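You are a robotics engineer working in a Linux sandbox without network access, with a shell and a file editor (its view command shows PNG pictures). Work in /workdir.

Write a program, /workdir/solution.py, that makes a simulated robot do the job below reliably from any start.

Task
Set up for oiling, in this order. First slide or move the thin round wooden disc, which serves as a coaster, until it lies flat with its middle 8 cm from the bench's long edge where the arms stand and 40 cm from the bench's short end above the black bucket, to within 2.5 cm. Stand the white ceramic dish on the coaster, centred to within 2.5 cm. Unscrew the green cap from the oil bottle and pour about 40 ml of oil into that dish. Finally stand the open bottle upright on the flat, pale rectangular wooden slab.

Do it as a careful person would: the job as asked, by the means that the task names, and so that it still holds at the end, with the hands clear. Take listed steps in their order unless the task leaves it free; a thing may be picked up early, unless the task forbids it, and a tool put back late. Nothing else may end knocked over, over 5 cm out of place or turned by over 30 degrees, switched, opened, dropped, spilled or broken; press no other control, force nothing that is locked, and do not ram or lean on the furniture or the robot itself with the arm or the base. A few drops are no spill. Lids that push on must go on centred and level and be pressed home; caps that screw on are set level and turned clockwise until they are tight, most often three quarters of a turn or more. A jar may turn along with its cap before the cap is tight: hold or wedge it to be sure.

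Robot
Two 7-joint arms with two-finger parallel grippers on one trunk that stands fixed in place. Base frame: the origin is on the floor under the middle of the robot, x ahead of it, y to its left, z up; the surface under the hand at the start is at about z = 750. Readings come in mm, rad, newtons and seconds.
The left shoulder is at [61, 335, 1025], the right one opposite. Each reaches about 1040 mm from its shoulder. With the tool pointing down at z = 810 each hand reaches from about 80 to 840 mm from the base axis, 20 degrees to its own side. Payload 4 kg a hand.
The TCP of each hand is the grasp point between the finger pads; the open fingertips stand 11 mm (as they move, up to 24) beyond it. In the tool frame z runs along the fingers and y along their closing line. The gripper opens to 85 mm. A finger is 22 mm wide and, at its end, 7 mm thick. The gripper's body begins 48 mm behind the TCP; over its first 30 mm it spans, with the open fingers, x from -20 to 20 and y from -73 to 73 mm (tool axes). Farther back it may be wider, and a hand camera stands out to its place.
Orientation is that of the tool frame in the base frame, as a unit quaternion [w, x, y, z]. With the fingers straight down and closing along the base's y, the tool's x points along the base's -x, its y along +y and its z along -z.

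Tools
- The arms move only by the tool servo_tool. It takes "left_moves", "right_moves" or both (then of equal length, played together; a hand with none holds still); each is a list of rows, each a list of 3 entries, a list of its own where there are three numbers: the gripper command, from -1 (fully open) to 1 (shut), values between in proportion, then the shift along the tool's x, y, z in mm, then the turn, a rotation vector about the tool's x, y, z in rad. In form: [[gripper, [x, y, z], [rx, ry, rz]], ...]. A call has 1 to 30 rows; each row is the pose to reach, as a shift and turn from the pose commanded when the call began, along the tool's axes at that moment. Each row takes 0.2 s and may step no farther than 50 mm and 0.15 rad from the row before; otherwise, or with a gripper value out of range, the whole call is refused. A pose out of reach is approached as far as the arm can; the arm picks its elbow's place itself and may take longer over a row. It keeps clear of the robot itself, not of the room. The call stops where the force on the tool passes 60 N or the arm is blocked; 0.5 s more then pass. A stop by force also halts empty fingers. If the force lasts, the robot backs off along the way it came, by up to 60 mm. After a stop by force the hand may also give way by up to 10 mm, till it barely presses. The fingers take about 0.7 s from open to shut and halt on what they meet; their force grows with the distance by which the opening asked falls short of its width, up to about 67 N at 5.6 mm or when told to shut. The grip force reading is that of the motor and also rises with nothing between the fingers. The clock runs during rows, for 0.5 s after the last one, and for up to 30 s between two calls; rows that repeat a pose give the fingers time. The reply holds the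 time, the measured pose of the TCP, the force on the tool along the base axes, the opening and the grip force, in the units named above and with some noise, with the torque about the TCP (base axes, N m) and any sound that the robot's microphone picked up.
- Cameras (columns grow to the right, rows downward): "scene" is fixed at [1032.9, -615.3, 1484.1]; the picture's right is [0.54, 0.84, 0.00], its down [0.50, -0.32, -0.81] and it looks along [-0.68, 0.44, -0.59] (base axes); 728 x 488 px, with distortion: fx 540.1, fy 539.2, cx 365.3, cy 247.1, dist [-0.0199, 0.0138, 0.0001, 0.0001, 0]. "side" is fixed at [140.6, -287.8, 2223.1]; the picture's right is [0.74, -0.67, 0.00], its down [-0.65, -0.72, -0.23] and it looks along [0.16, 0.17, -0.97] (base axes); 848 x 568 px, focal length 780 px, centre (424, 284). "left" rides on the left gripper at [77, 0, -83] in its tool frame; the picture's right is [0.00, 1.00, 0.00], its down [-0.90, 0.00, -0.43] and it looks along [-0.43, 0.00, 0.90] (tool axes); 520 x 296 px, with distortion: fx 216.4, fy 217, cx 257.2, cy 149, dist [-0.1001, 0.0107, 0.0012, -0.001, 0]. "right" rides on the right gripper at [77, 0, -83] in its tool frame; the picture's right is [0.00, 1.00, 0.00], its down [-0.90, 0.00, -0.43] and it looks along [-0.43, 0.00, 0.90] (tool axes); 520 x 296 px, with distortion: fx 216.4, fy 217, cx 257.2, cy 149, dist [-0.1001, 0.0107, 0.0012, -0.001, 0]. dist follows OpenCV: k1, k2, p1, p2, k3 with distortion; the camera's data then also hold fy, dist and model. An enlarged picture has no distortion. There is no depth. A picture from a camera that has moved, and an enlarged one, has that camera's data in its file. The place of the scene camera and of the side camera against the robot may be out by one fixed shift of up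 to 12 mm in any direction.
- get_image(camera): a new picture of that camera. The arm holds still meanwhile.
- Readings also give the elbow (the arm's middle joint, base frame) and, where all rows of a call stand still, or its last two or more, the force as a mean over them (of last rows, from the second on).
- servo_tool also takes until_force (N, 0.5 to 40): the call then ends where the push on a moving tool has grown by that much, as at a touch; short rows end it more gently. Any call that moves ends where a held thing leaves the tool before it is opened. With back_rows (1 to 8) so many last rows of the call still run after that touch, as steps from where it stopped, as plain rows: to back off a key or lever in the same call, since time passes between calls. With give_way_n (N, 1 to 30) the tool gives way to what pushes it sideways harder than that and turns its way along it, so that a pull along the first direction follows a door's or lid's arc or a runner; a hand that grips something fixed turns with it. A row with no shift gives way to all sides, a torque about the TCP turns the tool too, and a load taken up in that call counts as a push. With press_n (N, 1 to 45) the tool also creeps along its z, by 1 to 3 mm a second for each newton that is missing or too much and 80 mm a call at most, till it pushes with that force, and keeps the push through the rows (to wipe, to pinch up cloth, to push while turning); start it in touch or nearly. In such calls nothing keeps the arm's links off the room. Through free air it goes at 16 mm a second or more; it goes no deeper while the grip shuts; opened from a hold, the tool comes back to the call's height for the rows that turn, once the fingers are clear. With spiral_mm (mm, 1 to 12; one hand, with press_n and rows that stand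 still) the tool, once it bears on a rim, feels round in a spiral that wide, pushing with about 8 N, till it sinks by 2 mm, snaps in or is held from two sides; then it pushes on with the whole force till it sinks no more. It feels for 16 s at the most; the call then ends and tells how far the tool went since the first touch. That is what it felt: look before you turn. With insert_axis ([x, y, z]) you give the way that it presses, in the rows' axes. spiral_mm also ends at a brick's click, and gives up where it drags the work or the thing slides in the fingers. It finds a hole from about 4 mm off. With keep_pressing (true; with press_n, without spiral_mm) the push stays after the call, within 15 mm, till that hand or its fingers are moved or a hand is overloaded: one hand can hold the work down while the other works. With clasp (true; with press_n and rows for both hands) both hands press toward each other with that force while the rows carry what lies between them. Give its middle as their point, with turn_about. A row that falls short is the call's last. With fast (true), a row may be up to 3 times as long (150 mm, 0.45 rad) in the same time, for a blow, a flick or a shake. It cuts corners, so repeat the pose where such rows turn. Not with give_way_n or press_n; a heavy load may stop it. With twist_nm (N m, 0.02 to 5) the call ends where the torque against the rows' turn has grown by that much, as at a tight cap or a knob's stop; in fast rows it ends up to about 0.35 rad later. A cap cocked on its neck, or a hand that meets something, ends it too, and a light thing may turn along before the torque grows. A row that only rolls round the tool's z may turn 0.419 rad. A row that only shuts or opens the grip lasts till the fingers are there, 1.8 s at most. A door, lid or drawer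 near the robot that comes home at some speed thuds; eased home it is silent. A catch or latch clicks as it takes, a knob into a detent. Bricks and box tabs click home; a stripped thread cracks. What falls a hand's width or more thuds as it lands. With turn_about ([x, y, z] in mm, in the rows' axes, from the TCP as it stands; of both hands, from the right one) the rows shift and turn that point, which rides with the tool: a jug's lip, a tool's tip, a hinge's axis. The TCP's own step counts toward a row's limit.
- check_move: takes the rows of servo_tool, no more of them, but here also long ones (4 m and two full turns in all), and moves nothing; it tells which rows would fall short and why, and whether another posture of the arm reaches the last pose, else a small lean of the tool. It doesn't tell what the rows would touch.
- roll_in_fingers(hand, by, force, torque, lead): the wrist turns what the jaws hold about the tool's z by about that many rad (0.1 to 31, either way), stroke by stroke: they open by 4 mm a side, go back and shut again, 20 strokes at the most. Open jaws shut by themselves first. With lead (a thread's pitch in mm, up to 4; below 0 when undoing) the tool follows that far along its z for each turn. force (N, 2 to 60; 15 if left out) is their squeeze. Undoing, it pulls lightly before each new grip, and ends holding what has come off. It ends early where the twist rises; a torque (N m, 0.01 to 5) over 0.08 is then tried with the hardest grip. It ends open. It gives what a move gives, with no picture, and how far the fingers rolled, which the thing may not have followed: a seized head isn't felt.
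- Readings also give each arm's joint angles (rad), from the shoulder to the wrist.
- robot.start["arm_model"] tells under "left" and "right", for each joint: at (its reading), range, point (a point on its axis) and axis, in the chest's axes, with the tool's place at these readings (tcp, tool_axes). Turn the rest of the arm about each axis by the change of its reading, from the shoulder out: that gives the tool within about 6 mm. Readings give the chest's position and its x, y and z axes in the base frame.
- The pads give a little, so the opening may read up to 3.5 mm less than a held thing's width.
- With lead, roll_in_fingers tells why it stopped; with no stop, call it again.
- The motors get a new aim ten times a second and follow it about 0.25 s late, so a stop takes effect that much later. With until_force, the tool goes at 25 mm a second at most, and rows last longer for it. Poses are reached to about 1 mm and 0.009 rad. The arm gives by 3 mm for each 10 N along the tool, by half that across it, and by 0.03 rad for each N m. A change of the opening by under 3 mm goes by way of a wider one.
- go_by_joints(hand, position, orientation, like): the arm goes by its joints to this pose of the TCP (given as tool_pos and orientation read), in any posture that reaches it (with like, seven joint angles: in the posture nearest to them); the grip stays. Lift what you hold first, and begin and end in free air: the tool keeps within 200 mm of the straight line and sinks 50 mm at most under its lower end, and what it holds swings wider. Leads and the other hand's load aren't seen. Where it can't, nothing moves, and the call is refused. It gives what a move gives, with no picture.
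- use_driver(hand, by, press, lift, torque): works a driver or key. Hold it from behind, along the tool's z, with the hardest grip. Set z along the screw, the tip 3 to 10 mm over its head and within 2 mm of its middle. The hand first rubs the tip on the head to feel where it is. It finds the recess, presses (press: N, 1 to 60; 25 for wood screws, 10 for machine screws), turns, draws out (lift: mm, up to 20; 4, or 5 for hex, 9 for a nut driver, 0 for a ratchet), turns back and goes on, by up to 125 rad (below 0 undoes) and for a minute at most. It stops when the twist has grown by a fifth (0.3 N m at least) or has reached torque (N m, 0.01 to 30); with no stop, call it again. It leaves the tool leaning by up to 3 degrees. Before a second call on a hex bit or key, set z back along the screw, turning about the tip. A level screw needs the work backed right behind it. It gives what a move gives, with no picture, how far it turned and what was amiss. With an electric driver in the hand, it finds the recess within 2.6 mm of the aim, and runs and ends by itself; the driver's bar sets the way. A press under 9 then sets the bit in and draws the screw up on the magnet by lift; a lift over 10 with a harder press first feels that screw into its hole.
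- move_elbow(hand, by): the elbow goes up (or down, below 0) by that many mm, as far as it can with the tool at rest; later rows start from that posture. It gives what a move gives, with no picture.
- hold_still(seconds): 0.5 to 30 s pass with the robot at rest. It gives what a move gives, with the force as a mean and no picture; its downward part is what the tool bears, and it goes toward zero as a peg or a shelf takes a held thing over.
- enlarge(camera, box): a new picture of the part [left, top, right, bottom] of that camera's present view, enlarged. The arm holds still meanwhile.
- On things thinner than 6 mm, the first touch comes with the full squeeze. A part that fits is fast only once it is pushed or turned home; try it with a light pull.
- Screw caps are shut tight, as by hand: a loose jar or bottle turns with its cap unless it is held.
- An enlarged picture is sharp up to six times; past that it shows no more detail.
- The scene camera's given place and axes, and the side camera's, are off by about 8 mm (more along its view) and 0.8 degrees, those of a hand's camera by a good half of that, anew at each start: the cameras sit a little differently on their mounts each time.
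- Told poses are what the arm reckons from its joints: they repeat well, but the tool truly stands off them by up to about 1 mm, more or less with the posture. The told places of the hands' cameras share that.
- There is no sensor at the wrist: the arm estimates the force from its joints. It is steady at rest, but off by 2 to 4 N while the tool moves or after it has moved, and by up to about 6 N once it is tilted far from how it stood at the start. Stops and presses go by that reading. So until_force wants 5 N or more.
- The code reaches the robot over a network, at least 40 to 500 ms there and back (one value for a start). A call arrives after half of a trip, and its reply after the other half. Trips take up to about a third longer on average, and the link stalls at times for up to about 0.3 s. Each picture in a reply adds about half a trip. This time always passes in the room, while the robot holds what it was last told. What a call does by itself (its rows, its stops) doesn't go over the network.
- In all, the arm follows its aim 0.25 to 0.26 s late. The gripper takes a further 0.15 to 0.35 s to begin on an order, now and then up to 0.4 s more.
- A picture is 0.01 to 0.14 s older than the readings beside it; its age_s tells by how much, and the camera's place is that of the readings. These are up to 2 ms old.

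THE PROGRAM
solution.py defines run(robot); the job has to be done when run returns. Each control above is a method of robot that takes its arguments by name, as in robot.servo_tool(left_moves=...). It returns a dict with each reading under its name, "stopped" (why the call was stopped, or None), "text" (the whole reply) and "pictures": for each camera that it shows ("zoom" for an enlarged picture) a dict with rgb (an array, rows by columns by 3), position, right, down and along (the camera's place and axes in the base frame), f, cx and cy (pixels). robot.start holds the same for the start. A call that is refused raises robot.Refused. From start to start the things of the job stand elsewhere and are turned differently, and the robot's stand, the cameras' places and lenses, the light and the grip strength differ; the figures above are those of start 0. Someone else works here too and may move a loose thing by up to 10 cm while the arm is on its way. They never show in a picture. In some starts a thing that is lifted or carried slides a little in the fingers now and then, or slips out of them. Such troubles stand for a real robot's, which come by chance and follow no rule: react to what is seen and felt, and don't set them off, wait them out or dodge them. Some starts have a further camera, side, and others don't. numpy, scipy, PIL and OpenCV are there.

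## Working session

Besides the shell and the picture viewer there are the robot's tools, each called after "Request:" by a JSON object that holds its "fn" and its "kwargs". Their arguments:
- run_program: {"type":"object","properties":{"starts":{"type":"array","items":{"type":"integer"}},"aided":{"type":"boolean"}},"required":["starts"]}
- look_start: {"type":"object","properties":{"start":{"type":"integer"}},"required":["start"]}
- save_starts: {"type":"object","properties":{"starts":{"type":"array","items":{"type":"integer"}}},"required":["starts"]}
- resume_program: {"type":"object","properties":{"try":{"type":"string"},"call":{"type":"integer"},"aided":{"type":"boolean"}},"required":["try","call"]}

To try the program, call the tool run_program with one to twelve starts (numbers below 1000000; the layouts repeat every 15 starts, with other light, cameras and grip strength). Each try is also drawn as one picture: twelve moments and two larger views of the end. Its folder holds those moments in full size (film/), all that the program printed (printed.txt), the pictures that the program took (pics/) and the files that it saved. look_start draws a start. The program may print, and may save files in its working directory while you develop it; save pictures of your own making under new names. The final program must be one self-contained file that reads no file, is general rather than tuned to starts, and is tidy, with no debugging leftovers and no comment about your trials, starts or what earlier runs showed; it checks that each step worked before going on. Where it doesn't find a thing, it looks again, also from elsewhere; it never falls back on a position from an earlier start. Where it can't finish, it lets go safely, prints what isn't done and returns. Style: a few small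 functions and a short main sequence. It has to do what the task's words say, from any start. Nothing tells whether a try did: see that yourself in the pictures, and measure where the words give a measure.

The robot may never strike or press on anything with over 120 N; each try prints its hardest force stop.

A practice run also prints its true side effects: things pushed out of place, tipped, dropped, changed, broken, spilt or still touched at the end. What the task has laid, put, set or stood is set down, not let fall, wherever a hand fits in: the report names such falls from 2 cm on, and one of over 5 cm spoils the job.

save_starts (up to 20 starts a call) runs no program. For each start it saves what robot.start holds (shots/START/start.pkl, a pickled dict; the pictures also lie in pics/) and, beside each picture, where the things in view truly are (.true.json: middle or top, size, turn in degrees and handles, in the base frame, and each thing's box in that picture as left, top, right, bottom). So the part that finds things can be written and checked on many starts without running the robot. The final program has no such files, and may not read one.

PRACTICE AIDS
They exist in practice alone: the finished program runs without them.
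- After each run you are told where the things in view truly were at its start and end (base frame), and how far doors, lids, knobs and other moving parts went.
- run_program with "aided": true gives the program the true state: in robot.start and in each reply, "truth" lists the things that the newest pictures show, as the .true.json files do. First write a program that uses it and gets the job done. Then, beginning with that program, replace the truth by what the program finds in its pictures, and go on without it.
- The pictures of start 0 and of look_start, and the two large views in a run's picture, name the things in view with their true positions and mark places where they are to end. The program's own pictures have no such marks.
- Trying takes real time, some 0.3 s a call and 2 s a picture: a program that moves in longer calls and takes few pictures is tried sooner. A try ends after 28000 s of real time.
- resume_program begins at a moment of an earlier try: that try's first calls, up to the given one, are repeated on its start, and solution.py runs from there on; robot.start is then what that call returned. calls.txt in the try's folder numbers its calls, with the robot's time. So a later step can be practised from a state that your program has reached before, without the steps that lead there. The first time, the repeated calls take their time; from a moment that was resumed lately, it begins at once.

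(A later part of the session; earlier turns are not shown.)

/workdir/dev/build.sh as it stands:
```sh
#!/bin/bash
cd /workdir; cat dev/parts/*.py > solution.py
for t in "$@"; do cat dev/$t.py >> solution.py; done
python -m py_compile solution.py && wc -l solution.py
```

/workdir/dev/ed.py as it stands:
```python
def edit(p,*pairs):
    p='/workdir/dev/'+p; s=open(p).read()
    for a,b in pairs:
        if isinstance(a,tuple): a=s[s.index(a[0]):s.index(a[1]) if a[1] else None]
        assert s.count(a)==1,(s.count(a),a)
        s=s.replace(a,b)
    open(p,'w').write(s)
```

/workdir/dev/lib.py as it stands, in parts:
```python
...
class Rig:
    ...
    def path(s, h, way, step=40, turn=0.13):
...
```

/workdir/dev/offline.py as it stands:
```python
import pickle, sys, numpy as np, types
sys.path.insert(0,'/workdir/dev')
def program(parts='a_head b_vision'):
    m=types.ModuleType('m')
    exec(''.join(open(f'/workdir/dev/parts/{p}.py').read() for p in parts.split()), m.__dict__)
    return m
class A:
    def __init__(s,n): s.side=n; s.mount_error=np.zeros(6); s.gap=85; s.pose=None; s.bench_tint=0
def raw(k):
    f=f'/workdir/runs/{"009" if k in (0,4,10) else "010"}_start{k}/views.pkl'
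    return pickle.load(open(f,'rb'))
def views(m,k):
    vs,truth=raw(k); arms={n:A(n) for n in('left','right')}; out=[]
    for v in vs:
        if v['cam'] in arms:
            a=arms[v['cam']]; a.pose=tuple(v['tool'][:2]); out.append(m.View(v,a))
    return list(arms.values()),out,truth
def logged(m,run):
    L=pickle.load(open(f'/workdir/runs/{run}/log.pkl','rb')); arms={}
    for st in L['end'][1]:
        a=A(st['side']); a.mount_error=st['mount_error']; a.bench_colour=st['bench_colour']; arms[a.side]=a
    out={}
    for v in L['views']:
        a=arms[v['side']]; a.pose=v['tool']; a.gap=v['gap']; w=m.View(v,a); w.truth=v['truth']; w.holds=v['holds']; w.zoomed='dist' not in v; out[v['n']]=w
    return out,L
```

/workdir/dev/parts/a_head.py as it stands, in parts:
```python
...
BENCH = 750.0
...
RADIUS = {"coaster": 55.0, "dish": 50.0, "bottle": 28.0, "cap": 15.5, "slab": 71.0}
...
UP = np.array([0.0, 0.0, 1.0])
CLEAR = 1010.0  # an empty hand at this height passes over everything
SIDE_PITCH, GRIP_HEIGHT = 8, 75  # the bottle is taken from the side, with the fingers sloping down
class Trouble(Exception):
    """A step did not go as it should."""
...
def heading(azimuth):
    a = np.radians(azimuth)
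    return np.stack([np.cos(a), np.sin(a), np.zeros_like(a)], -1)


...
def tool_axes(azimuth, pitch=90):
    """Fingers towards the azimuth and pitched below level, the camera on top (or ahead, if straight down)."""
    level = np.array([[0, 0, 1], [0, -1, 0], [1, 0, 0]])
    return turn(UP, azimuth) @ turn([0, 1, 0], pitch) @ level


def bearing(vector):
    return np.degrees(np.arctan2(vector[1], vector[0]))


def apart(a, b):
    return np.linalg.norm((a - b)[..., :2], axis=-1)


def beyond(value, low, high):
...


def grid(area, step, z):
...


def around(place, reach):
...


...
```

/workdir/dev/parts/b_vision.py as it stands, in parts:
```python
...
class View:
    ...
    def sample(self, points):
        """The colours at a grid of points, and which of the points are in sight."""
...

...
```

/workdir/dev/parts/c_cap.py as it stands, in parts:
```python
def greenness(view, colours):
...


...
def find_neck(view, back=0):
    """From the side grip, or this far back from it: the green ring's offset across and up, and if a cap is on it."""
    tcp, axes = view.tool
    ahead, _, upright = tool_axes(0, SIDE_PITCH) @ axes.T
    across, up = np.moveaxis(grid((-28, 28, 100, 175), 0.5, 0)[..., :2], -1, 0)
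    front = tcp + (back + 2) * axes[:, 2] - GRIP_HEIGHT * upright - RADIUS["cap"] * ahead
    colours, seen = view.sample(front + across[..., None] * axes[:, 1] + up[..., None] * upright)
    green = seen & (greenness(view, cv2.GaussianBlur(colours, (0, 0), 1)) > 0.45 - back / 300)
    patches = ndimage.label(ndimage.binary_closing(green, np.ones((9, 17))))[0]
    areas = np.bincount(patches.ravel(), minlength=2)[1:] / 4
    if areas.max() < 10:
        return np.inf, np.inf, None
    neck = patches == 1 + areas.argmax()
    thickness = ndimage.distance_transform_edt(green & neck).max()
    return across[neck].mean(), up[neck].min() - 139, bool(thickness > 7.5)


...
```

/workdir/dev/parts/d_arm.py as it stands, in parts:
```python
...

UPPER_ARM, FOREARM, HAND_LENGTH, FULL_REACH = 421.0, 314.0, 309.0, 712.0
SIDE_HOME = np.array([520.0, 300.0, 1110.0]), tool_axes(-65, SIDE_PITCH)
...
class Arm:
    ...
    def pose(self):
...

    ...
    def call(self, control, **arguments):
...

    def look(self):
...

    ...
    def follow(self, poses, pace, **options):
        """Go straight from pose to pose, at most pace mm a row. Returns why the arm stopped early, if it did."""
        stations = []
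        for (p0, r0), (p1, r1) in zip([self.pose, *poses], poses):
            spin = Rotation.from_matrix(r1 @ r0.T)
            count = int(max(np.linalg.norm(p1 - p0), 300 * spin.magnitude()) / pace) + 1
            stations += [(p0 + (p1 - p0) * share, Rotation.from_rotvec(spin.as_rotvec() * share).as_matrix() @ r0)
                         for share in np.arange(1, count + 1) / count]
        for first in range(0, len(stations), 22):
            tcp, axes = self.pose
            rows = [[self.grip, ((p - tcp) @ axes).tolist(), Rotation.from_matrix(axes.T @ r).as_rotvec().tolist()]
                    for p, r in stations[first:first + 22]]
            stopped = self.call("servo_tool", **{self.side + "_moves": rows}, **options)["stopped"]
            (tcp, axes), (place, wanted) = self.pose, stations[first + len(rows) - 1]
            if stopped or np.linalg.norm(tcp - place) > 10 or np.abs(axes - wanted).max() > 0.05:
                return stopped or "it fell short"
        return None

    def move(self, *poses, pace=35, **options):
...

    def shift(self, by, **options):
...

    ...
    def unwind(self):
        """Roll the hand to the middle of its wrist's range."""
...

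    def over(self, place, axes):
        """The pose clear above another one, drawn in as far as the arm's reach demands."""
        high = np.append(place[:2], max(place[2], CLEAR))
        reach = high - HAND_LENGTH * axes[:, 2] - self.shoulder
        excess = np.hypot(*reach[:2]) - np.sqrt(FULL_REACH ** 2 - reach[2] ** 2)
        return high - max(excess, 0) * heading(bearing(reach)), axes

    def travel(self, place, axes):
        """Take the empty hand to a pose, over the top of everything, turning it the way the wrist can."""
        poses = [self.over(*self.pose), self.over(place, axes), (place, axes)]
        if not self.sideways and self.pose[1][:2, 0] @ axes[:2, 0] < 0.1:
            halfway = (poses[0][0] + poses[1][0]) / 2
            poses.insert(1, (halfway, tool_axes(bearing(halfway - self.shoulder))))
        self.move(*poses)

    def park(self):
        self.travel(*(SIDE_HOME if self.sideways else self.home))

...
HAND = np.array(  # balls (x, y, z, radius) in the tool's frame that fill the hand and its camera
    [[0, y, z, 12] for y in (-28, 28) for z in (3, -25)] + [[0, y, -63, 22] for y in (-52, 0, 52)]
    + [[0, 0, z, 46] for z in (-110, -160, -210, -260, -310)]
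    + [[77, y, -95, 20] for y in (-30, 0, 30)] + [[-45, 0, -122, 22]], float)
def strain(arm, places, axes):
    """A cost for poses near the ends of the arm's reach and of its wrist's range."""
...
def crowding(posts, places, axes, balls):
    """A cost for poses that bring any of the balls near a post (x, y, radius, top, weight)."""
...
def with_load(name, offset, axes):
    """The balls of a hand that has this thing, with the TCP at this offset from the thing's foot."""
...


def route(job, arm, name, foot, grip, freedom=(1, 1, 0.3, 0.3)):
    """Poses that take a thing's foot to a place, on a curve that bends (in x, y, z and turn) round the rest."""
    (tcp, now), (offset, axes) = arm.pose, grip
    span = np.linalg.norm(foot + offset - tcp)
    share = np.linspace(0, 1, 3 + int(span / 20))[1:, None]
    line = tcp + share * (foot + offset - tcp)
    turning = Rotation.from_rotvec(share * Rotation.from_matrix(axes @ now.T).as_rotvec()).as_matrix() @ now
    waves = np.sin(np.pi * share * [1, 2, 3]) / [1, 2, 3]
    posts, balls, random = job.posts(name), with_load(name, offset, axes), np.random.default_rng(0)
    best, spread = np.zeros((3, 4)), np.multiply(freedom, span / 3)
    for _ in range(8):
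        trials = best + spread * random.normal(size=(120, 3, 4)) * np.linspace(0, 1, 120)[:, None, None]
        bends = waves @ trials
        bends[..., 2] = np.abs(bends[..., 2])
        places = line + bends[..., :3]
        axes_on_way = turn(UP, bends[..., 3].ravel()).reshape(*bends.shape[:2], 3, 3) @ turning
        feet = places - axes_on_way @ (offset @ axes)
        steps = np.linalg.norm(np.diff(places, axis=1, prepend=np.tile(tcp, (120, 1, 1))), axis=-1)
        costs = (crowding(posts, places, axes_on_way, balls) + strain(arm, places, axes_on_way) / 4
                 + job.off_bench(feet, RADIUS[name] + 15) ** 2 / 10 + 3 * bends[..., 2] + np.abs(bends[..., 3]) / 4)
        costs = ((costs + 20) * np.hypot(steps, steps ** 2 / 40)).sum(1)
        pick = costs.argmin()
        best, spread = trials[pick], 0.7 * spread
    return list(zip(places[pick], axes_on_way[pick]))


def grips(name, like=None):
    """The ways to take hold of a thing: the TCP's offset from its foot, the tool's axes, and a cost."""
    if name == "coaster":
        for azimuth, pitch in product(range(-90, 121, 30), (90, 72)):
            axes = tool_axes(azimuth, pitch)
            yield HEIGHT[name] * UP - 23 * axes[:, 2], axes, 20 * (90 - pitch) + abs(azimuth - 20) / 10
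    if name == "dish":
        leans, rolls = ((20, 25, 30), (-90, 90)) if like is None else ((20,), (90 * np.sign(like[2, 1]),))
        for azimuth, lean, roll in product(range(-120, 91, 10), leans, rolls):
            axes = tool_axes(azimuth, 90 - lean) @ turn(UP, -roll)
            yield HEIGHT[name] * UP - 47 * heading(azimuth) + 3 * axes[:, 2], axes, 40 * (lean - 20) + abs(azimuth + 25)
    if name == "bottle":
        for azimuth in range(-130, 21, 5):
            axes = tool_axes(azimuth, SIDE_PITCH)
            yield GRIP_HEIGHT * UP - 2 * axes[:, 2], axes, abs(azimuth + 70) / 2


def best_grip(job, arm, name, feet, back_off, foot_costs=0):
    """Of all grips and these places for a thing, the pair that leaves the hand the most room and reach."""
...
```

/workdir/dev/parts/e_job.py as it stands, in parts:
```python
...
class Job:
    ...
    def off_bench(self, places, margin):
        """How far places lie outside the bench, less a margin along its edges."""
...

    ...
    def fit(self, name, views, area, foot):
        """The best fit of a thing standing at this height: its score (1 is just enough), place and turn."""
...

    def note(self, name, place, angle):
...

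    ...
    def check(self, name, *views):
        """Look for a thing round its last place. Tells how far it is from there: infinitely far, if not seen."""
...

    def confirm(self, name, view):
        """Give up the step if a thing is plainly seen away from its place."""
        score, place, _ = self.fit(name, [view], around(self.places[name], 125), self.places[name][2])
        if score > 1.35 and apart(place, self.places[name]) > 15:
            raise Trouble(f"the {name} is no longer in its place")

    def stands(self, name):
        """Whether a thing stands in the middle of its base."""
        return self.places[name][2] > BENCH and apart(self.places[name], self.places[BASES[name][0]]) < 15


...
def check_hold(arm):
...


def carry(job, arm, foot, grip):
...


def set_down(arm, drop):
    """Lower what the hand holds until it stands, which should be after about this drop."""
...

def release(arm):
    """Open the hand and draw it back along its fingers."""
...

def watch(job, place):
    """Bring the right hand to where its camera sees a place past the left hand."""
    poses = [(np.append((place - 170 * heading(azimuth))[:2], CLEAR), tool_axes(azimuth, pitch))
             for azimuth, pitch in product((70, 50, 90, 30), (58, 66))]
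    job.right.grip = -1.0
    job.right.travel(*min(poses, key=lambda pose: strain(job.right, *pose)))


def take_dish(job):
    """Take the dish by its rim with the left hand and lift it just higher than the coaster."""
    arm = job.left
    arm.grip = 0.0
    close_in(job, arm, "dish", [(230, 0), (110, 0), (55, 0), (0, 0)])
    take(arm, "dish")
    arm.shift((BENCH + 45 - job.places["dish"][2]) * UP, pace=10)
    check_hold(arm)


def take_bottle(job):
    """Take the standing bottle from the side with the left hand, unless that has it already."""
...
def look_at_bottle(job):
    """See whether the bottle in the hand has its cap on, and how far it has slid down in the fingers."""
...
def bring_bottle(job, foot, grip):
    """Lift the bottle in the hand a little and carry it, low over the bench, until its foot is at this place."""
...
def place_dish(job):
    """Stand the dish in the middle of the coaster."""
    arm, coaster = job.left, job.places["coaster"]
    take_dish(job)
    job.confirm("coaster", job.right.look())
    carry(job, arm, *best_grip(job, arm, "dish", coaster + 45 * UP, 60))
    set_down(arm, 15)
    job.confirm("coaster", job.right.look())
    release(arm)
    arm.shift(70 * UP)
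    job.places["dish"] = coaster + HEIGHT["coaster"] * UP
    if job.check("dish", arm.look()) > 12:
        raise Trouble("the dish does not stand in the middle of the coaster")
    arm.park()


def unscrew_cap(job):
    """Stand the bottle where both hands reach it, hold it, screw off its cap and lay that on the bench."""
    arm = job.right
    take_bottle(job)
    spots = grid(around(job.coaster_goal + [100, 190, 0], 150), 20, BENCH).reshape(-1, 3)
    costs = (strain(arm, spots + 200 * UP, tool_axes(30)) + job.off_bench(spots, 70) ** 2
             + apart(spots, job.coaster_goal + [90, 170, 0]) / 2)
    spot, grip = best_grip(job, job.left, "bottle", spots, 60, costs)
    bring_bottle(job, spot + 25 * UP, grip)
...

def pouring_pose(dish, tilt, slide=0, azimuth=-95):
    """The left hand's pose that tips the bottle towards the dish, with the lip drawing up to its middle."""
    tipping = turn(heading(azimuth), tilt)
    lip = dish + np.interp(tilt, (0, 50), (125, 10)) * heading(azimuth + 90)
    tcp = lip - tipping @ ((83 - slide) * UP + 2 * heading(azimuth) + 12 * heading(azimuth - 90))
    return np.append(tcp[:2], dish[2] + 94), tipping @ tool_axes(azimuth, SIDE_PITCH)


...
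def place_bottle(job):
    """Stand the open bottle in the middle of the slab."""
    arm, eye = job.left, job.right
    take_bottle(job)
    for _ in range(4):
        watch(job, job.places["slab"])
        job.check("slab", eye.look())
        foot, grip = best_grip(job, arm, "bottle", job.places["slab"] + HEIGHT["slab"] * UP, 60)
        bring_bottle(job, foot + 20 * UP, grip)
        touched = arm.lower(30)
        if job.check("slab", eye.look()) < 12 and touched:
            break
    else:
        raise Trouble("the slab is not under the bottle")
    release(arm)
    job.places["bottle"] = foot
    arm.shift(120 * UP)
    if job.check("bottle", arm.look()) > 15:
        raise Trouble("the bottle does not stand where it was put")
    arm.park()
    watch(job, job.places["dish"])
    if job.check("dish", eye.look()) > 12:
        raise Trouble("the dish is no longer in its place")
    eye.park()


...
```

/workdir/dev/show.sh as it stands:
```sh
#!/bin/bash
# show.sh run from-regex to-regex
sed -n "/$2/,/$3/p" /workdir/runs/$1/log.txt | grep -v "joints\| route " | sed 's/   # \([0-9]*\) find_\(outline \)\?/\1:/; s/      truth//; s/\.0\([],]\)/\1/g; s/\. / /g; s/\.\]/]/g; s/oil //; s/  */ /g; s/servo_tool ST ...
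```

```bash
cd /workdir/dev; ./show.sh 019_start34 "== unscrew" "zzz" | cut -c1-250 | head -40; grep "joints" ../runs/019_start34/log.txt; echo; ./show.sh 019_start36 "== pour" "zzz" | head -20
```

```text
== unscrew the cap # 61 t 116.3| # 62 best_grip bottle [372.7 289.2 750 ] az -70 z -0.14 cam -70|64:bottle 0.77 [371.8 287.6 750 ]| check bottle 1.8 err [-1.2 -0.4]|66:bottle 0.81 [372 287.1 750 ]| check bottle 0.6 err [-1 -0.9]|68:neck 0.8 1.5 True|
70:neck -0.2 0.0 True|72:neck -0.1 0.0 True| # 73 best_grip bottle [481.6 88.9 750 ] az -70 z -0.14 cam -70| bottle [372, 287, 829] -> [372, 288, 861] tilt 0|75:neck 1.6 0.5 True| bottle [372, 288, 861] -> [482, 89, 853] tilt 0|77:neck 1.9 0.5 True| 
bottle [482, 89, 853] -> [483, 89, 829] tilt 0| # 78 left touch [481.9 90.8 825.1] gap 54.1| # 80 best_grip bottle [481.6 88.9 750 ] az -70 z -0.14 cam -70|82:bottle 0.77 [481.7 88.3 750 ]| check bottle 0.6 err [-1.3 -0.7]|84:bottle 0.81 [482.2 86.2 
750 ]| check bottle 2.2 err [-0.8 -2.8]|86:neck 0.2 0.5 True|88:neck 0.1 -0.5 True|90:neck -0.0 -0.5 True|93:bottle 0.74 [480.5 85.2 750 ]| check bottle 2.0 err [-1.5 -2.8]| # 96 right roll_in_fingers STOP it has come off its thread and is still held
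 [481.4 89.4 929.1] gap 29.2|98:neck 4.6 -1.0 False| # 101 right touch [ 511.4 -120.4 775.7] gap 29.2
== pour the # 105 t 213.8|107:dish 0.74 [394.5 -81.2 780 ] 0| check dish 2.9 err [ 0.5 -3.2]| bottle [481, 88, 829] -> [482, 88, 861] tilt 0|110:neck 3.0 -1.5 False| bottle [482, 88, 861] -> [530, -90, 878] tilt 0|112:neck 3.7 -1.0 False| bottle [530
, -90, 878] -> [478, -82, 874] tilt 55| bottle [478, -82, 874] -> [481, -84, 875] tilt 60| # 116 oil_in_dish 0.0 t 229.1 tilt 60.2|118:neck 0.1 -5.5 False| # 120 oil_in_dish 0.0 t 231.2 tilt 62.9|122:neck 0.3 -6.0 False| # 124 oil_in_dish 0.0 t 233.7
 tilt 66.0|126:neck -0.1 -6.0 False| # 128 oil_in_dish 0.0 t 236.0 tilt 68.7|130:neck 0.4 -6.0 False| # 132 oil_in_dish 0.0 t 238.4 tilt 72.1|134:neck 1.0 -6.0 False| # 136 oil_in_dish 0.0 t 240.8 tilt 75.0|138:neck 1.2 -5.5 False| # 140 oil_in_dish 
0.0 t 243.1 tilt 78.0|142:neck 1.3 -5.5 False| # 144 oil_in_dish 0.0 t 245.5 tilt 81.2|146:neck 1.6 -5.5 False| # 148 oil_in_dish 0.0 t 247.8 tilt 84.0|150:neck -2.3 -20.0 False| bottle [483, -83, 876] -> [495, -85, 874] tilt 30| bottle [495, -85, 87
4] -> [531, -88, 875] tilt 2| # 154 oil_in_dish 10.0 t 258.7 tilt 0.3|Trouble: the bottle has slid in the fingers
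== let go # 154 t 258.7|158:neck 3.0 -6.0 False| # 158 best_grip bottle [ 591.1 -169.4 750 ] az 20 z -0.14 cam 20| bottle [531, -87, 875] -> [569, -145, 879] tilt 1| bottle [569, -145, 879] -> [587, -171, 875] tilt 1| bottle [587, -171, 875] -> [587,
 -171, 829] tilt 1| # 162 left touch [ 589.1 -170 828.6] gap 53.6| # 167 left servo_tool STOP left hand out of reach, approached as far as the arm can: row 13 (row 13: joint 4 at its end (1 is at the shoulder); short by 10.0 mm and 0.035 rad) [ 498.9
 51.9 1062.1] gap 85.2
== survey # 167 t 286.8|Trouble: it found no way there; nothing moved
== let go # 168 t 286.8| # 173 left servo_tool STOP left hand out of reach, approached as far as the arm can: row 1 (row 1: joint 4 at its end (1 is at the shoulder); short by 11.0 mm and 0.0 rad) [ 498.6 52.8 1062.4] gap 85.2
== survey # 173 t 292.6|192:dish 0.65 [394.9 -79.8 780 ] 0| check dish 1.4 err [ 0.9 -1.8]|192:slab 0.65 [560.7 -4.8 750 ] 15| search slab 1.0 err [ 0.7 -0.8]|192:bottle 0.41 [ 590 -172 750]|192:bottle 0.05 [587.6 81.1 775 ]| search bottle 1.0 err [ 
1 -1]
== pour the # 192 t 334.7| # 193 best_grip bottle [ 590 -172 750] az 20 z -0.14 cam 20| # 194 left servo_tool STOP left hand out of reach, approached as far as the arm can: row 7 (row 7: joint 4 at its end (1 is at the shoulder); short by 31.0 mm and
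 0.087 rad) [ 520.3 131.8 1081.7] gap 85.2|Trouble: the left hand did not get to its place: it fell short
== let go # 194 t 355.2| # 199 left servo_tool STOP left hand out of reach, approached as far as the arm can: row 1 (row 1: joint 4 at its end (1 is at the shoulder); short by 13.0 mm and 0.0 rad) [ 519 132.8 1082.3] gap 85.2
== survey # 199 t 361.3|218:dish 0.63 [394.8 -79.9 780 ] 0| check dish 0.1 err [ 0.8 -1.9]|218:slab 0.64 [560.7 -4.7 750 ] 15| search slab 1.0 err [ 0.7 -0.7]|218:bottle 0.41 [ 590 -172.2 750 ]|218:bottle 0.07 [646.7 81.8 775 ]| search bottle 1.0 err
 [ 1 -1.2]
== pour the # 218 t 398.8| # 219 best_grip bottle [ 590 -172.2 750 ] az 20 z -0.14 cam 20| # 220 left servo_tool STOP left hand out of reach, approached as far as the arm can: row 7 (row 7: joint 4 at its end (1 is at the shoulder); short by 31.0 mm 
and 0.087 rad) [ 520.4 131.8 1081.6] gap 85.2|Trouble: the left hand did not get to its place: it fell short
== let go # 220 t 419.5| # 225 left servo_tool STOP left hand out of reach, approached as far as the arm can: row 1 (row 1: joint 4 at its end (1 is at the shoulder); short by 11.0 mm and 0.0 rad) [ 519.4 132.2 1082 ] gap 85.2
== survey # 225 t 425.1|244:dish 0.63 [394.6 -79.4 780 ] 0| check dish 0.5 err [ 0.6 -1.4]|244:slab 0.64 [560.7 -4.8 750 ] 15| search slab 1.0 err [ 0.7 -0.8]|244:bottle 0.42 [ 589.9 -172 750 ]|244:bottle 0.05 [642.2 69.6 775 ]| search bottle 1.0 err
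 [ 0.9 -1 ]
== pour the # 244 t 462.0| # 245 best_grip bottle [ 589.9 -172 750 ] az 20 z -0.14 cam 20| # 246 left servo_tool STOP left hand out of reach, approached as far as the arm can: row 7 (row 7: joint 4 at its end (1 is at the shoulder); short by 31.0 mm 
and 0.087 rad) [ 520.7 131.8 1082.2] gap 85.2|Trouble: the left hand did not get to its place: it fell short
== let go # 246 t 482.9| # 251 left servo_tool STOP left hand out of reach, approached as far as the arm can: row 1 (row 1: joint 4 at its end (1 is at the shoulder); short by 13.0 mm and 0.0 rad) [ 519.4 132.6 1082.3] gap 85.2
== survey # 251 t 488.9|270:dish 0.63 [394.9 -79.9 780 ] 0| check dish 0.5 err [ 0.9 -1.9]|270:slab 0.65 [560.8 -4.8 750 ] 15| search slab 1.0 err [ 0.8 -0.8]|270:bottle 0.38 [ 590.3 -171.8 750 ]|270:bottle 0.07 [646.9 81.6 775 ]| search bottle 1.0 e
rr [ 1.3 -0.8]
== pour the # 270 t 526.2| # 271 best_grip bottle [ 590.3 -171.8 750 ] az 20 z -0.14 cam 20| # 272 left servo_tool STOP left hand out of reach, approached as far as the arm can: row 7 (row 7: joint 4 at its end (1 is at the shoulder); short by 31.0 m
m and 0.087 rad) [ 520.4 131.9 1081.8] gap 85.2|Trouble: the left hand did not get to its place: it fell short
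== let go # 272 t 547.1| # 277 left servo_tool STOP left hand out of reach, approached as far as the arm can: row 1 (row 1: joint 4 at its end (1 is at the shoulder); short by 13.0 mm and 0.0 rad) [ 519.7 133 1082.5] gap 85.2
== survey # 277 t 553.0|296:dish 0.63 [394.7 -79.9 780 ] 0| check dish 0.2 err [ 0.7 -1.9]|296:slab 0.65 [560.7 -4.8 750 ] 15| search slab 1.0 err [ 0.7 -0.8]|296:bottle 0.38 [ 589.9 -172.1 750 ]|296:bottle 0.05 [583.7 81.4 775 ]| search bottle 1.0 e
rr [ 0.9 -1.1]
== pour the # 296 t 590.0| # 297 best_grip bottle [ 589.9 -172.1 750 ] az 20 z -0.14 cam 20| # 298 left servo_tool STOP left hand out of reach, approached as far as the arm can: row 7 (row 7: joint 4 at its end (1 is at the shoulder); short by 31.0 m
m and 0.087 rad) [ 521.1 131.6 1080.8] gap 85.2|Trouble: the left hand did not get to its place: it fell short
== let go # 298 t 610.1| # 303 left servo_tool STOP left hand out of reach, approached as far as the arm can: row 1 (row 1: joint 4 at its end (1 is at the shoulder); short by 13.0 mm and 0.0 rad) [ 519.7 132.9 1081.1] gap 85.2
   # 3 joints left [-0.019, 0.068, 0.145, 1.52, -0.01, 1.557, 0.159] t 9.0
   # 4 joints right [-0.026, 0.066, 0.141, 1.52, -0.014, 1.557, 0.169] t 16.4
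   # 62 joints left [-0.634, 0.513, 0.016, 1.913, 1.817, -1.606, -0.695] t 126.2
   # 175 joints left [-0.22, 0.072, -0.07, 1.515, 0.002, 1.553, 0.154] t 302.8
   # 176 joints right [-0.012, 0.065, 0.148, 1.522, -0.007, 1.553, 0.161] t 306.8
   # 193 joints left [-0.654, 0.513, -0.01, 1.915, 1.822, -1.593, -0.695] t 351.3
   # 201 joints left [-0.269, 0.073, -0.129, 1.513, 0.007, 1.557, 0.141] t 369.4
   # 202 joints right [-0.12, 0.07, 0.031, 1.517, -0.002, 1.555, 0.155] t 370.8
   # 219 joints left [-0.656, 0.515, -0.012, 1.918, 1.819, -1.593, -0.688] t 415.5
   # 227 joints left [-0.243, 0.072, -0.099, 1.515, 0.005, 1.553, 0.145] t 433.2
   # 228 joints right [-0.031, 0.066, 0.127, 1.52, -0.009, 1.553, 0.157] t 434.2
   # 245 joints left [-0.661, 0.513, -0.023, 1.913, 1.826, -1.587, -0.702] t 478.9
   # 253 joints left [-0.194, 0.072, -0.051, 1.515, 0.003, 1.557, 0.145] t 497.0
   # 254 joints right [-0.108, 0.072, 0.049, 1.515, -0.005, 1.557, 0.154] t 498.3
   # 271 joints left [-0.66, 0.513, -0.017, 1.916, 1.82, -1.588, -0.693] t 543.2
   # 279 joints left [-0.23, 0.07, -0.082, 1.518, 0.002, 1.552, 0.15] t 561.1
   # 280 joints right [-0.054, 0.068, 0.105, 1.517, -0.005, 1.557, 0.157] t 562.2
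   # 297 joints left [-0.651, 0.518, -0.007, 1.913, 1.819, -1.599, -0.689] t 606.2
   # 305 joints left [-0.272, 0.073, -0.134, 1.513, 0.009, 1.555, 0.136] t 624.1
   # 306 joints right [-0.049, 0.07, 0.106, 1.518, -0.005, 1.557, 0.152] t 625.1
   # 323 joints left [-0.66, 0.513, -0.019, 1.916, 1.82, -1.587, -0.691] t 669.7

== pour the # 104 t 209.9|106:dish 0.71 [393.1 -81 780 ] 0| check dish 4.4 err [-0.9 -3 ]| bottle [477, 88, 829] -> [477, 88, 838] tilt 0|109:neck 1.4 -33.0 False|Trouble: the bottle has slid in the fingers
== let go # 109 t 215.0|113:neck 1.1 -33.0 False| # 113 best_grip bottle [479.5 84.9 750 ] az -70 z -0.14 cam -70| bottle [477, 88, 838] -> [477, 89, 869] tilt 0| bottle [476, 91, 868] -> [477, 90, 829] tilt 0| # 116 left touch [479.4 86.3 848.8] gap
 55.1
== survey # 121 t 235.9|140:dish 0.67 [392.8 -79.4 780 ] 0| check dish 1.6 err [-1.2 -1.4]|140:slab 0.64 [ 589.7 -127.2 750 ] 123| search slab 1.0 err [-1.3 -1.2]|140:bottle 0.50 [476 88.8 750 ]|140:bottle 0.06 [ 504.3 -143 775 ]| search bottle 1.0 e
rr [-0 -1.2]
== pour the # 140 t 277.6| # 141 best_grip bottle [476 88.8 750 ] az -70 z -0.14 cam -70|143:bottle 0.92 [476.2 88.2 750 ]| check bottle 0.6 err [ 0.2 -1.8]|145:bottle 0.71 [475.2 88.7 750 ]| check bottle 1.1 err [-0.8 -1.3]|147:neck 3.1 2.5 False|14
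9:neck 0.9 2.5 False|151:neck 1.7 2.5 False|154:dish 0.71 [393.4 -80.7 780 ] 0| check dish 1.5 err [-0.6 -2.7]| bottle [474, 89, 829] -> [474, 89, 861] tilt 0|157:neck 4.7 1.5 False| bottle [474, 89, 860] -> [530, -92, 878] tilt 0|159:neck 2.8 2.0 Fa
lse| bottle [530, -91, 878] -> [473, -86, 875] tilt 55| # 163 oil_in_dish 0.0 t 320.5 tilt 59.9|165:neck 0.6 1.0 False| # 167 oil_in_dish 0.0 t 322.9 tilt 63.3|169:neck 1.0 1.0 False| # 171 oil_in_dish 0.0 t 325.1 tilt 65.8|173:neck 1.1 0.5 False| # 
175 oil_in_dish 0.0 t 327.4 tilt 69.1|177:neck 1.5 0.5 False| # 179 oil_in_dish 0.0 t 329.8 tilt 71.9|181:neck 1.7 0.5 False| # 183 oil_in_dish 0.0 t 332.1 tilt 74.9|185:neck 2.5 0.5 False| # 187 oil_in_dish 0.0 t 334.5 tilt 78.3|189:neck 2.3 1.0 Fal
se| # 191 oil_in_dish 0.0 t 336.6 tilt 81.1|193:neck 2.5 0.5 False| # 195 oil_in_dish 0.0 t 338.9 tilt 83.7|197:neck 2.8 0.5 False| # 199 oil_in_dish 10.8 t 341.3 tilt 87.4| # 201 oil_in_dish 16.8 t 342.5 tilt 87.4| # 203 oil_in_dish 20.5 t 343.9 til
t 87.4| # 205 oil_in_dish 21.7 t 345.1 tilt 87.4|207:neck 3.2 0.5 False| # 209 oil_in_dish 26.9 t 347.3 tilt 87.4| # 211 oil_in_dish 28.0 t 348.5 tilt 87.4|213:neck 2.7 0.5 False| # 215 oil_in_dish 32.5 t 350.7 tilt 88.3| bottle [480, -87, 872] -> [4
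98, -88, 876] tilt 31| bottle [498, -88, 876] -> [529, -91, 877] tilt 1| # 219 oil_in_dish 38.9 t 360.6 tilt 0.4
== stand the bottle on the slab # 220 t 363.3|222:slab 0.63 [ 590 -126.3 750 ] 120| check slab 1.0 err [-1 -0.3]| # 222 best_grip bottle [ 590 -126.3 775 ] az -70 z -0.14 cam -70|224:neck 2.6 0.5 False| bottle [529, -91, 877] -> [588, -127, 874] tilt
 1|226:neck 4.3 0.5 False| bottle [588, -127, 874] -> [588, -127, 854] tilt 1| # 227 left touch [ 589.3 -125.5 850.5] gap 55.1|228:slab 0.37 [ 588.9 -127.7 750 ] 123|228:slab 0.37 [ 588.9 -127.7 750 ] 123| check slab 1.8 err [-2.1 -1.7]|232:bottle 0.
98 [ 588.4 -129 775 ]| check bottle 3.2 err [-0.6 -1 ]|235:dish 0.69 [392.2 -80.8 780 ] 0| check dish 1.2 err [-1.8 -2.8]|! 38.9|end t 388.3 calls 236
```

View /workdir/runs/019_start34/film.png

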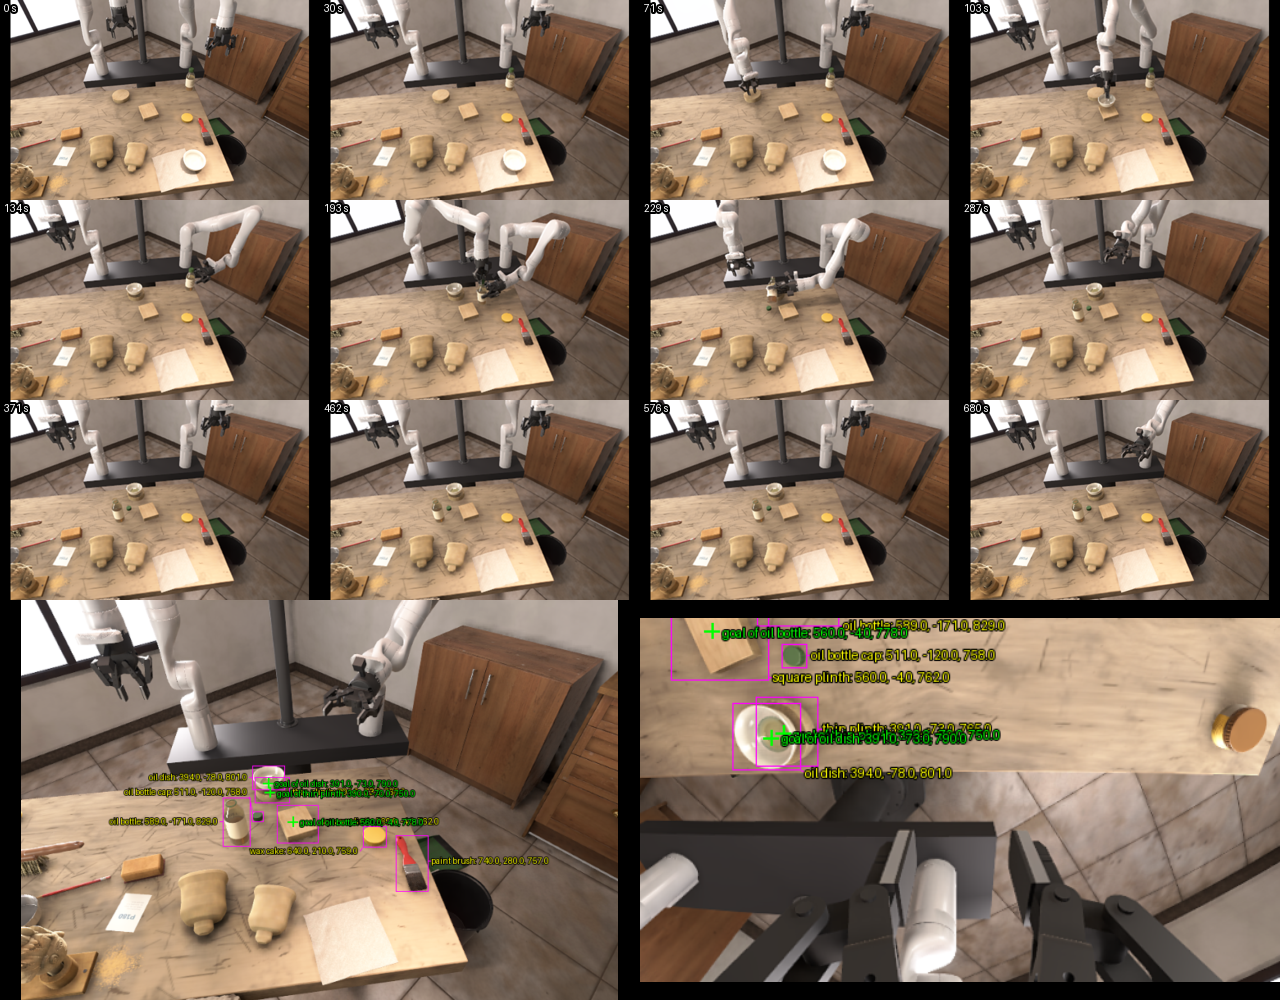

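```bash
cd /workdir/dev && cat > /tmp/n2.py <<'E'
import sys,re,glob,os; sys.path.insert(0,'/workdir/dev')
from offline import *
import cv2
m=program('a_head b_vision c_cap d_arm e_job')
def probe(view,back):
    tcp, axes = view.tool
    ahead, _, upright = m.tool_axes(0, m.SIDE_PITCH) @ axes.T
    across, up = np.moveaxis(m.grid((-28, 28, 100, 175), 0.5, 0)[..., :2], -1, 0)
    front = tcp + (back + 2) * axes[:, 2] - m.GRIP_HEIGHT * upright - m.RADIUS["cap"] * ahead
    colours, seen = view.sample(front + across[..., None] * axes[:, 1] + up[..., None] * upright)
    g=m.greenness(view, cv2.GaussianBlur(colours, (0, 0), 1))*seen
    return np.hstack([np.flipud(colours.transpose(1,0,2)),np.flipud(np.dstack([g.T*255]*3))])
V,L=logged(m,'019_start34')
cv2.imwrite('/workdir/my/necks.png',cv2.resize(np.uint8(np.hstack([probe(V[n],0) for n in (146,150,158)]))[...,::-1],None,fx=2,fy=2))
E
python /tmp/n2.py; grep -h "best_grip bottle" ../runs/01[6-9]*/log.txt | grep -o "az -\?[0-9]*" | sort | uniq -c; grep -h "best_grip dish" ../runs/01[6-9]*/log.txt | grep -o "az -\?[0-9]*" | sort | uniq -c | paste -s; grep -h -A3 "== stand the dish" ../runs/019_start15/log.txt | head; for r in ../runs/019_*; do sed -n '/== stand the dish/,/== unscrew/p' $r/log.txt | grep "find_outline coaster" | cut -c8- | paste -s; done
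```

```text
      1 az -100
      1 az -125
      1 az -20
     96 az -70
     13 az -75
     12 az -80
      1 az -90
      7 az 20
     20 az -0	     22 az -10	      4 az -100	      1 az -120	      7 az -20	      8 az -30	      2 az -40	      4 az -70	      5 az -80	      3 az -90	      8 az 10	      1 az 30
== stand the dish on the coaster # 34 t 80.1
   # 34 best_grip dish [570.3  82.  750. ] az 10 z -0.94 cam -80
   # 36 find_outline dish 0.79 [569.3  81.7 750. ] 0
     check dish 1.1 err [-1.7 -1.3]
 find_outline coaster 0.67 [343.1 -75.2 750. ] 0	 find_outline coaster 0.28 [329.2 -43.1 750. ] 0
 find_outline coaster 0.47 [391.6  24.5 750. ] 0	 find_outline coaster 0.22 [ 280.9 -101.6  750. ] 0
 find_outline coaster 0.51 [391.9  27.7 750. ] 0	 find_outline coaster 0.26 [278.9 -99.1 750. ] 0
 find_outline coaster 0.57 [440.9 -24.5 750. ] 0	 find_outline coaster 0.17 [439.9  15.  750. ] 0
 find_outline coaster 0.54 [341.1 -75.3 750. ] 0	 find_outline coaster 0.25 [330.8 -39.4 750. ] 0
 find_outline coaster 0.61 [440.2 -19.  750. ] 0	 find_outline coaster 0.28 [436.7  16.7 750. ] 0
 find_outline coaster 0.55 [391.1  22.9 750. ] 0	 find_outline coaster 0.23 [ 276.5 -101.1  750. ] 0
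 find_outline coaster 0.53 [392.3  24.7 750. ] 0	 find_outline coaster 0.28 [ 272.6 -101.9  750. ] 0
 find_outline coaster 0.56 [392.5 -75.8 750. ] 0	 find_outline coaster 0.20 [ 278.4 -101.6  750. ] 0
 find_outline coaster 0.56 [392.2 -75.4 750. ] 0	 find_outline coaster 0.30 [383.1 -43.1 750. ] 0
 find_outline coaster 0.64 [390.4 -77.5 750. ] 0	 find_outline coaster 0.24 [382.6 -48.3 750. ] 0
 find_outline coaster 0.51 [339.2 -23.3 750. ] 0	 find_outline coaster 0.25 [323.4  15.2 750. ] 0
```

View /workdir/my/necks.png

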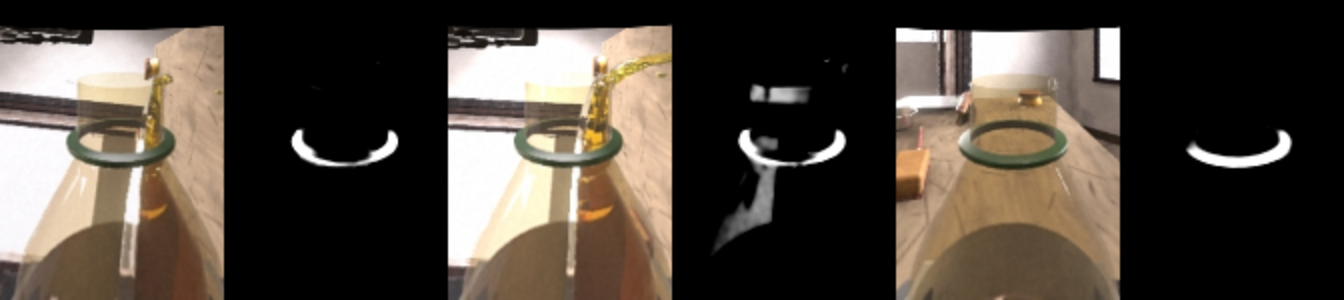

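```bash
cd /workdir/dev && python - <<'E'
from ed import edit
edit('parts/c_cap.py',
("""    green = seen & (greenness(view, cv2.GaussianBlur(colours, (0, 0), 1)) > 0.45 - back / 300)
""","""    colours = cv2.GaussianBlur(colours, (0, 0), 1)
    green = seen & (greenness(view, colours) > 0.45 - back / 300) & (colours[..., 1] < view.arm.bench_colour[1])
"""))
edit('parts/a_head.py',
("def bearing(vector):",'''def between(start, end, count):
    """Poses at even steps on the straight way from one pose to another."""
    (p0, r0), (p1, r1), shares = start, end, np.arange(1, count + 1)[:, None] / count
    spins = Rotation.from_rotvec(shares * Rotation.from_matrix(r1 @ r0.T).as_rotvec())
    return list(zip(p0 + shares * (p1 - p0), spins.as_matrix() @ r0))


def bearing(vector):'''))
edit('parts/d_arm.py',
(("            spin = Rotation.from_matrix(r1 @ r0.T)","        for first in"),"""            length = max(np.linalg.norm(p1 - p0), 300 * Rotation.from_matrix(r1 @ r0.T).magnitude())
            stations += between((p0, r0), (p1, r1), int(length / pace) + 1)
"""),
("HAND_LENGTH, FULL_REACH = 421.0, 314.0, 309.0, 712.0","HAND_LENGTH = 421.0, 314.0, 309.0\nWRIST_REACH = np.array([300.0, 712.0])"),
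(("    def over(self","    def park"),'''    def over(self, place, axes):
        """The pose clear above another one, shifted as far as need be to lie within the arm's reach."""
        high = np.append(place[:2], max(place[2], CLEAR))
        wrist = high - HAND_LENGTH * axes[:, 2] - self.shoulder
        out, limits = np.hypot(*wrist[:2]), np.sqrt(np.maximum(WRIST_REACH ** 2 - wrist[2] ** 2, 0))
        return high + (np.clip(out, *limits) - out) * heading(bearing(wrist)), axes

    def travel(self, place, axes):
        """Take the empty hand to a pose, over the top of everything, turning it the way the wrist can."""
        corners = [self.over(*self.pose), self.over(place, axes)]
        if not self.sideways and self.pose[1][:2, 0] @ axes[:2, 0] < 0.1:
            halfway = (corners[0][0] + corners[1][0]) / 2
            corners.insert(1, (halfway, tool_axes(bearing(halfway - self.shoulder))))
        way = [self.over(*pose) for leg in zip(corners, corners[1:]) for pose in between(*leg, 4)]
        self.move(corners[0], *way, (place, axes))

'''),
("""    share = np.linspace(0, 1, 3 + int(span / 20))[1:, None]
    line = tcp + share * (foot + offset - tcp)
    turning = Rotation.from_rotvec(share * Rotation.from_matrix(axes @ now.T).as_rotvec()).as_matrix() @ now
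    waves = np.sin(np.pi * share * [1, 2, 3]) / [1, 2, 3]
""","""    line, turning = map(np.array, zip(*between((tcp, now), (foot + offset, axes), 2 + int(span / 20))))
    waves = np.sin(np.linspace(0, np.pi, len(line) + 1)[1:, None] * [1, 2, 3]) / [1, 2, 3]
"""),
("""        for azimuth in range(-130, 21, 5):
            axes = tool_axes(azimuth, SIDE_PITCH)
            yield GRIP_HEIGHT * UP - 2 * axes[:, 2], axes, abs(azimuth + 70) / 2""",
"""        for azimuth in range(-130, 1, 5):
            axes = tool_axes(azimuth, SIDE_PITCH)
            yield GRIP_HEIGHT * UP - 2 * axes[:, 2], axes, (azimuth + 70) ** 2 / 10"""))
edit('parts/e_job.py',("if score > 1.35 and apart(place, self.places[name]) > 15","if score > 1.2 and apart(place, self.places[name]) > 15"))
E
cat > /tmp/n3.py <<'E'
import sys,re,glob,os,collections; sys.path.insert(0,'/workdir/dev')
from offline import *
m=program('a_head b_vision c_cap d_arm e_job')
st=collections.defaultdict(list)
for d in sorted(glob.glob('/workdir/runs/01[5-9]_start*')):
    run=os.path.basename(d)
    try: V,L=logged(m,run)
    except Exception as e: continue
    txt=open(d+'/log.txt').read()
    off=[int(x) for x in re.findall(r'# (\d+) right roll_in_fingers STOP.*come off',txt)]
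    for n,res in re.findall(r'# (\d+) find_neck (.*)',txt):
        n=int(n); v=V.get(n)
        if v is None: continue
        t=v.truth.get('oil bottle'); tcp,axes=v.tool; back=0
        if v.gap>70 and t:
            back=float((np.array(t['centre'])-tcp)[:2]@axes[:2,2])-2
            back=min((0,20,50,60),key=lambda b:abs(b-back))
        capped=not(off and n>off[0])
        a,u,c=m.find_neck(v,back); r=res.split()
        if c!=capped or abs(u-float(r[1]))>3 or (back and abs(a)>8): print(run,n,back,capped,'old',res,'new',round(a,1),u,c)
        st[capped].append(1)
print({k:len(v) for k,v in st.items()})
E
python /tmp/n3.py
```

```text
015_start19 69 0 True old 1.9 -12.5 True new 2.9 -9.0 True
018_start17 167 60 False old inf inf None new 0.6 2.0 False
019_start34 150 0 False old -2.3 -20.0 False new 1.3 -6.0 False
{True: 238, False: 675}
```

```bash
cd /workdir/dev && ./build.sh tail; grep -n "truth square\|^==" ../runs/019_start33/log.txt | cut -c1-120; grep -B6 -A8 "truth square" ../runs/019_start33/log.txt | cut -c1-150; echo; grep -l "truth square" ../runs/0*/log.txt
```

```text
1102 solution.py
1:== survey # None t 0.0
15:== slide the coaster into place # 20 t 46.4
32:== stand the dish on the coaster # 32 t 79.2
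53:== unscrew the cap # 52 t 113.7
78:      truth square plinth [535.0, 61.0, 763.0] -> [538.0, 33.0, 762.0] tilt 0
80:      truth square plinth [538.0, 33.0, 762.0] -> [542.0, 4.0, 762.0] tilt 0
86:== pour the oil # 96 t 218.5
126:== stand the bottle on the slab # 164 t 285.4
   # 73 find_bottle 0.74 [460.8 167.6 750. ]
     check bottle 1.2 err [ 0.8 -3.4]
   # 75 find_bottle 0.76 [461.5 166.  750. ]
     check bottle 1.7 err [ 1.5 -5. ]
   # 77 find_neck 1.3 2.0 True
   # 79 find_neck 1.0 -0.5 True
      truth square plinth [535.0, 61.0, 763.0] -> [538.0, 33.0, 762.0] tilt 0
   # 81 find_neck 0.4 1.0 True
      truth square plinth [538.0, 33.0, 762.0] -> [542.0, 4.0, 762.0] tilt 0
   # 84 find_bottle 0.56 [454.5 167.1 750. ]
     check bottle 7.0 err [-4.5 -2.9]
   # 87 right roll_in_fingers STOP it has come off its thread and is still held [458.3 171.3 928.6] gap 29.5
   # 89 find_neck 4.1 0.0 False
   # 93 right servo_tool STOP stopped in row 9 (right hand): the force on the tool changed by as much as was asked; the commanded pose now lies on the
== pour the oil # 96 t 218.5
   # 98 find_outline dish 0.67 [393.2  25.4 780. ] 0
     check dish 3.3 err [0.2 0.4]

../runs/019_start33/log.txt
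```

```bash
cd /workdir/dev && python - <<'E'
from ed import edit
edit('parts/e_job.py',
(("def watch(job, place)","def take_dish"),'''def watch(job, name):
    """Check on a thing with the right hand's camera, from where that sees it past the left hand."""
    poses = [(np.append((job.places[name] - 170 * heading(azimuth))[:2], CLEAR), tool_axes(azimuth, pitch))
             for azimuth, pitch in product((70, 50, 90, 30), (58, 66))]
    job.right.grip = -1.0
    job.right.travel(*min(poses, key=lambda pose: strain(job.right, *pose)))
    return job.check(name, job.right.look())


'''),
("""        watch(job, job.places["slab"])
        job.check("slab", eye.look())
""","""        watch(job, "slab")
"""),
("""    watch(job, job.places["dish"])
    if job.check("dish", eye.look()) > 12:
""","""    if watch(job, "dish") > 12:
"""),
(("def unscrew_cap","def pouring_pose"),'''def present_bottle(job):
    """Stand the bottle where both hands reach it, and hold it there with the left one."""
    take_bottle(job)
    watch(job, "slab")
    job.right.park()
    spots = grid(around(job.coaster_goal + [100, 190, 0], 150), 20, BENCH).reshape(-1, 3)
    costs = (strain(job.right, spots + 200 * UP, tool_axes(30)) + job.off_bench(spots, 70) ** 2
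             + apart(spots, job.coaster_goal + [90, 170, 0]) / 2)
    spot, grip = best_grip(job, job.left, "bottle", spots, 60, costs)
    bring_bottle(job, spot + 30 * UP, grip)
    set_down(job.left, 30)
    release(job.left)  # so that it stands square, even if it has shifted in the fingers
    job.places["bottle"] = spot
    take_bottle(job)


def unscrew_cap(job):
    """Screw the cap off with the right hand while the left one holds the bottle, and lay it on the bench."""
    present_bottle(job)
    arm = job.right
    arm.grip, axes = -0.1, tool_axes(bearing(job.places["bottle"] - arm.shoulder))
    arm.travel(job.places["bottle"] + 235 * UP, axes)
    if job.check("bottle", arm.look()) > 20:
        raise Trouble("the cap is not in sight")
    arm.move((job.places["bottle"] + 200 * UP, axes))
    arm.move((job.places["bottle"] + 170 * UP, axes), pace=5, until_force=10)
    for _ in range(3):
        reply = arm.call("roll_in_fingers", hand="right", by=-12, force=30, torque=2, lead=-3)
        if "come off" in (reply["stopped"] or ""):
            arm.grip, arm.holds = 1.0, "cap"
            break
    arm.shift(25 * UP, pace=8)
    look_at_bottle(job)
    arm.unwind()
    if job.capped or not arm.holds:
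        raise Trouble("the cap has not come off")
    lay_cap_down(job)
    arm.park()


def spot_for_cap(job):
    """The right hand's pose over a free spot near by, clear of the left hand and not across the dish."""
    arm, tcp, (left_tcp, left_axes) = job.right, job.right.pose[0], job.left.pose
    posts = job.posts("cap") + [(*(left_tcp + left_axes @ ball[:3])[:2], ball[3] + 15, CLEAR, 1) for ball in HAND]
    spots = grid(around(tcp, 330), 20, BENCH + 25).reshape(-1, 3)
    ways = tcp + np.linspace(0, 1, 15)[:, None, None] * (spots - tcp)
    spot_costs = (job.off_bench(spots, 70) ** 2 + apart(spots, tcp)
                  + beyond(apart(ways, job.places["dish"]).min(0), 90, np.inf) ** 2)
    choices = []
    for axes in map(tool_axes, range(-30, 121, 30)):
        costs = crowding(posts, spots, axes, with_load("cap", 25 * UP, axes)) + strain(arm, spots, axes) + spot_costs
        choices.append((costs.min(), np.append(spots[costs.argmin(), :2], tcp[2]), axes))
    return min(choices, key=lambda choice: choice[0])[1:]


def lay_cap_down(job):
    arm = job.right
    for _ in range(3):
        check_hold(arm)
        arm.move(spot_for_cap(job), pace=25)
        if not job.has_moved("slab", arm.look()):
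            break
    arm.shift((BENCH + 40 - arm.pose[0][2]) * UP, pace=25)
    set_down(arm, 15)
    job.places["cap"] = np.append(arm.pose[0][:2], BENCH)
    release(arm)


'''),
(("    def confirm(self","    def stands("),'''    def has_moved(self, name, view):
        """Whether a thing is plainly seen away from its last place. If so, the new place is noted."""
        score, place, angle = self.fit(name, [view], around(self.places[name], 125), self.places[name][2])
        if score < 1.3 or apart(place, self.places[name]) < 15:
            return False
        self.note(name, place, angle)
        return True

'''),
("""    job.confirm("coaster", job.right.look())
    carry(job, arm, *best_grip(job, arm, "dish", coaster + 45 * UP, 60))
    set_down(arm, 15)
    job.confirm("coaster", job.right.look())
""","""    carry(job, arm, *best_grip(job, arm, "dish", coaster + 45 * UP, 60))
    set_down(arm, 15)
    if job.has_moved("coaster", job.right.look()):
        raise Trouble("the coaster is no longer in its place")
"""))
E
./build.sh tail
```

```text
1118 solution.py
```

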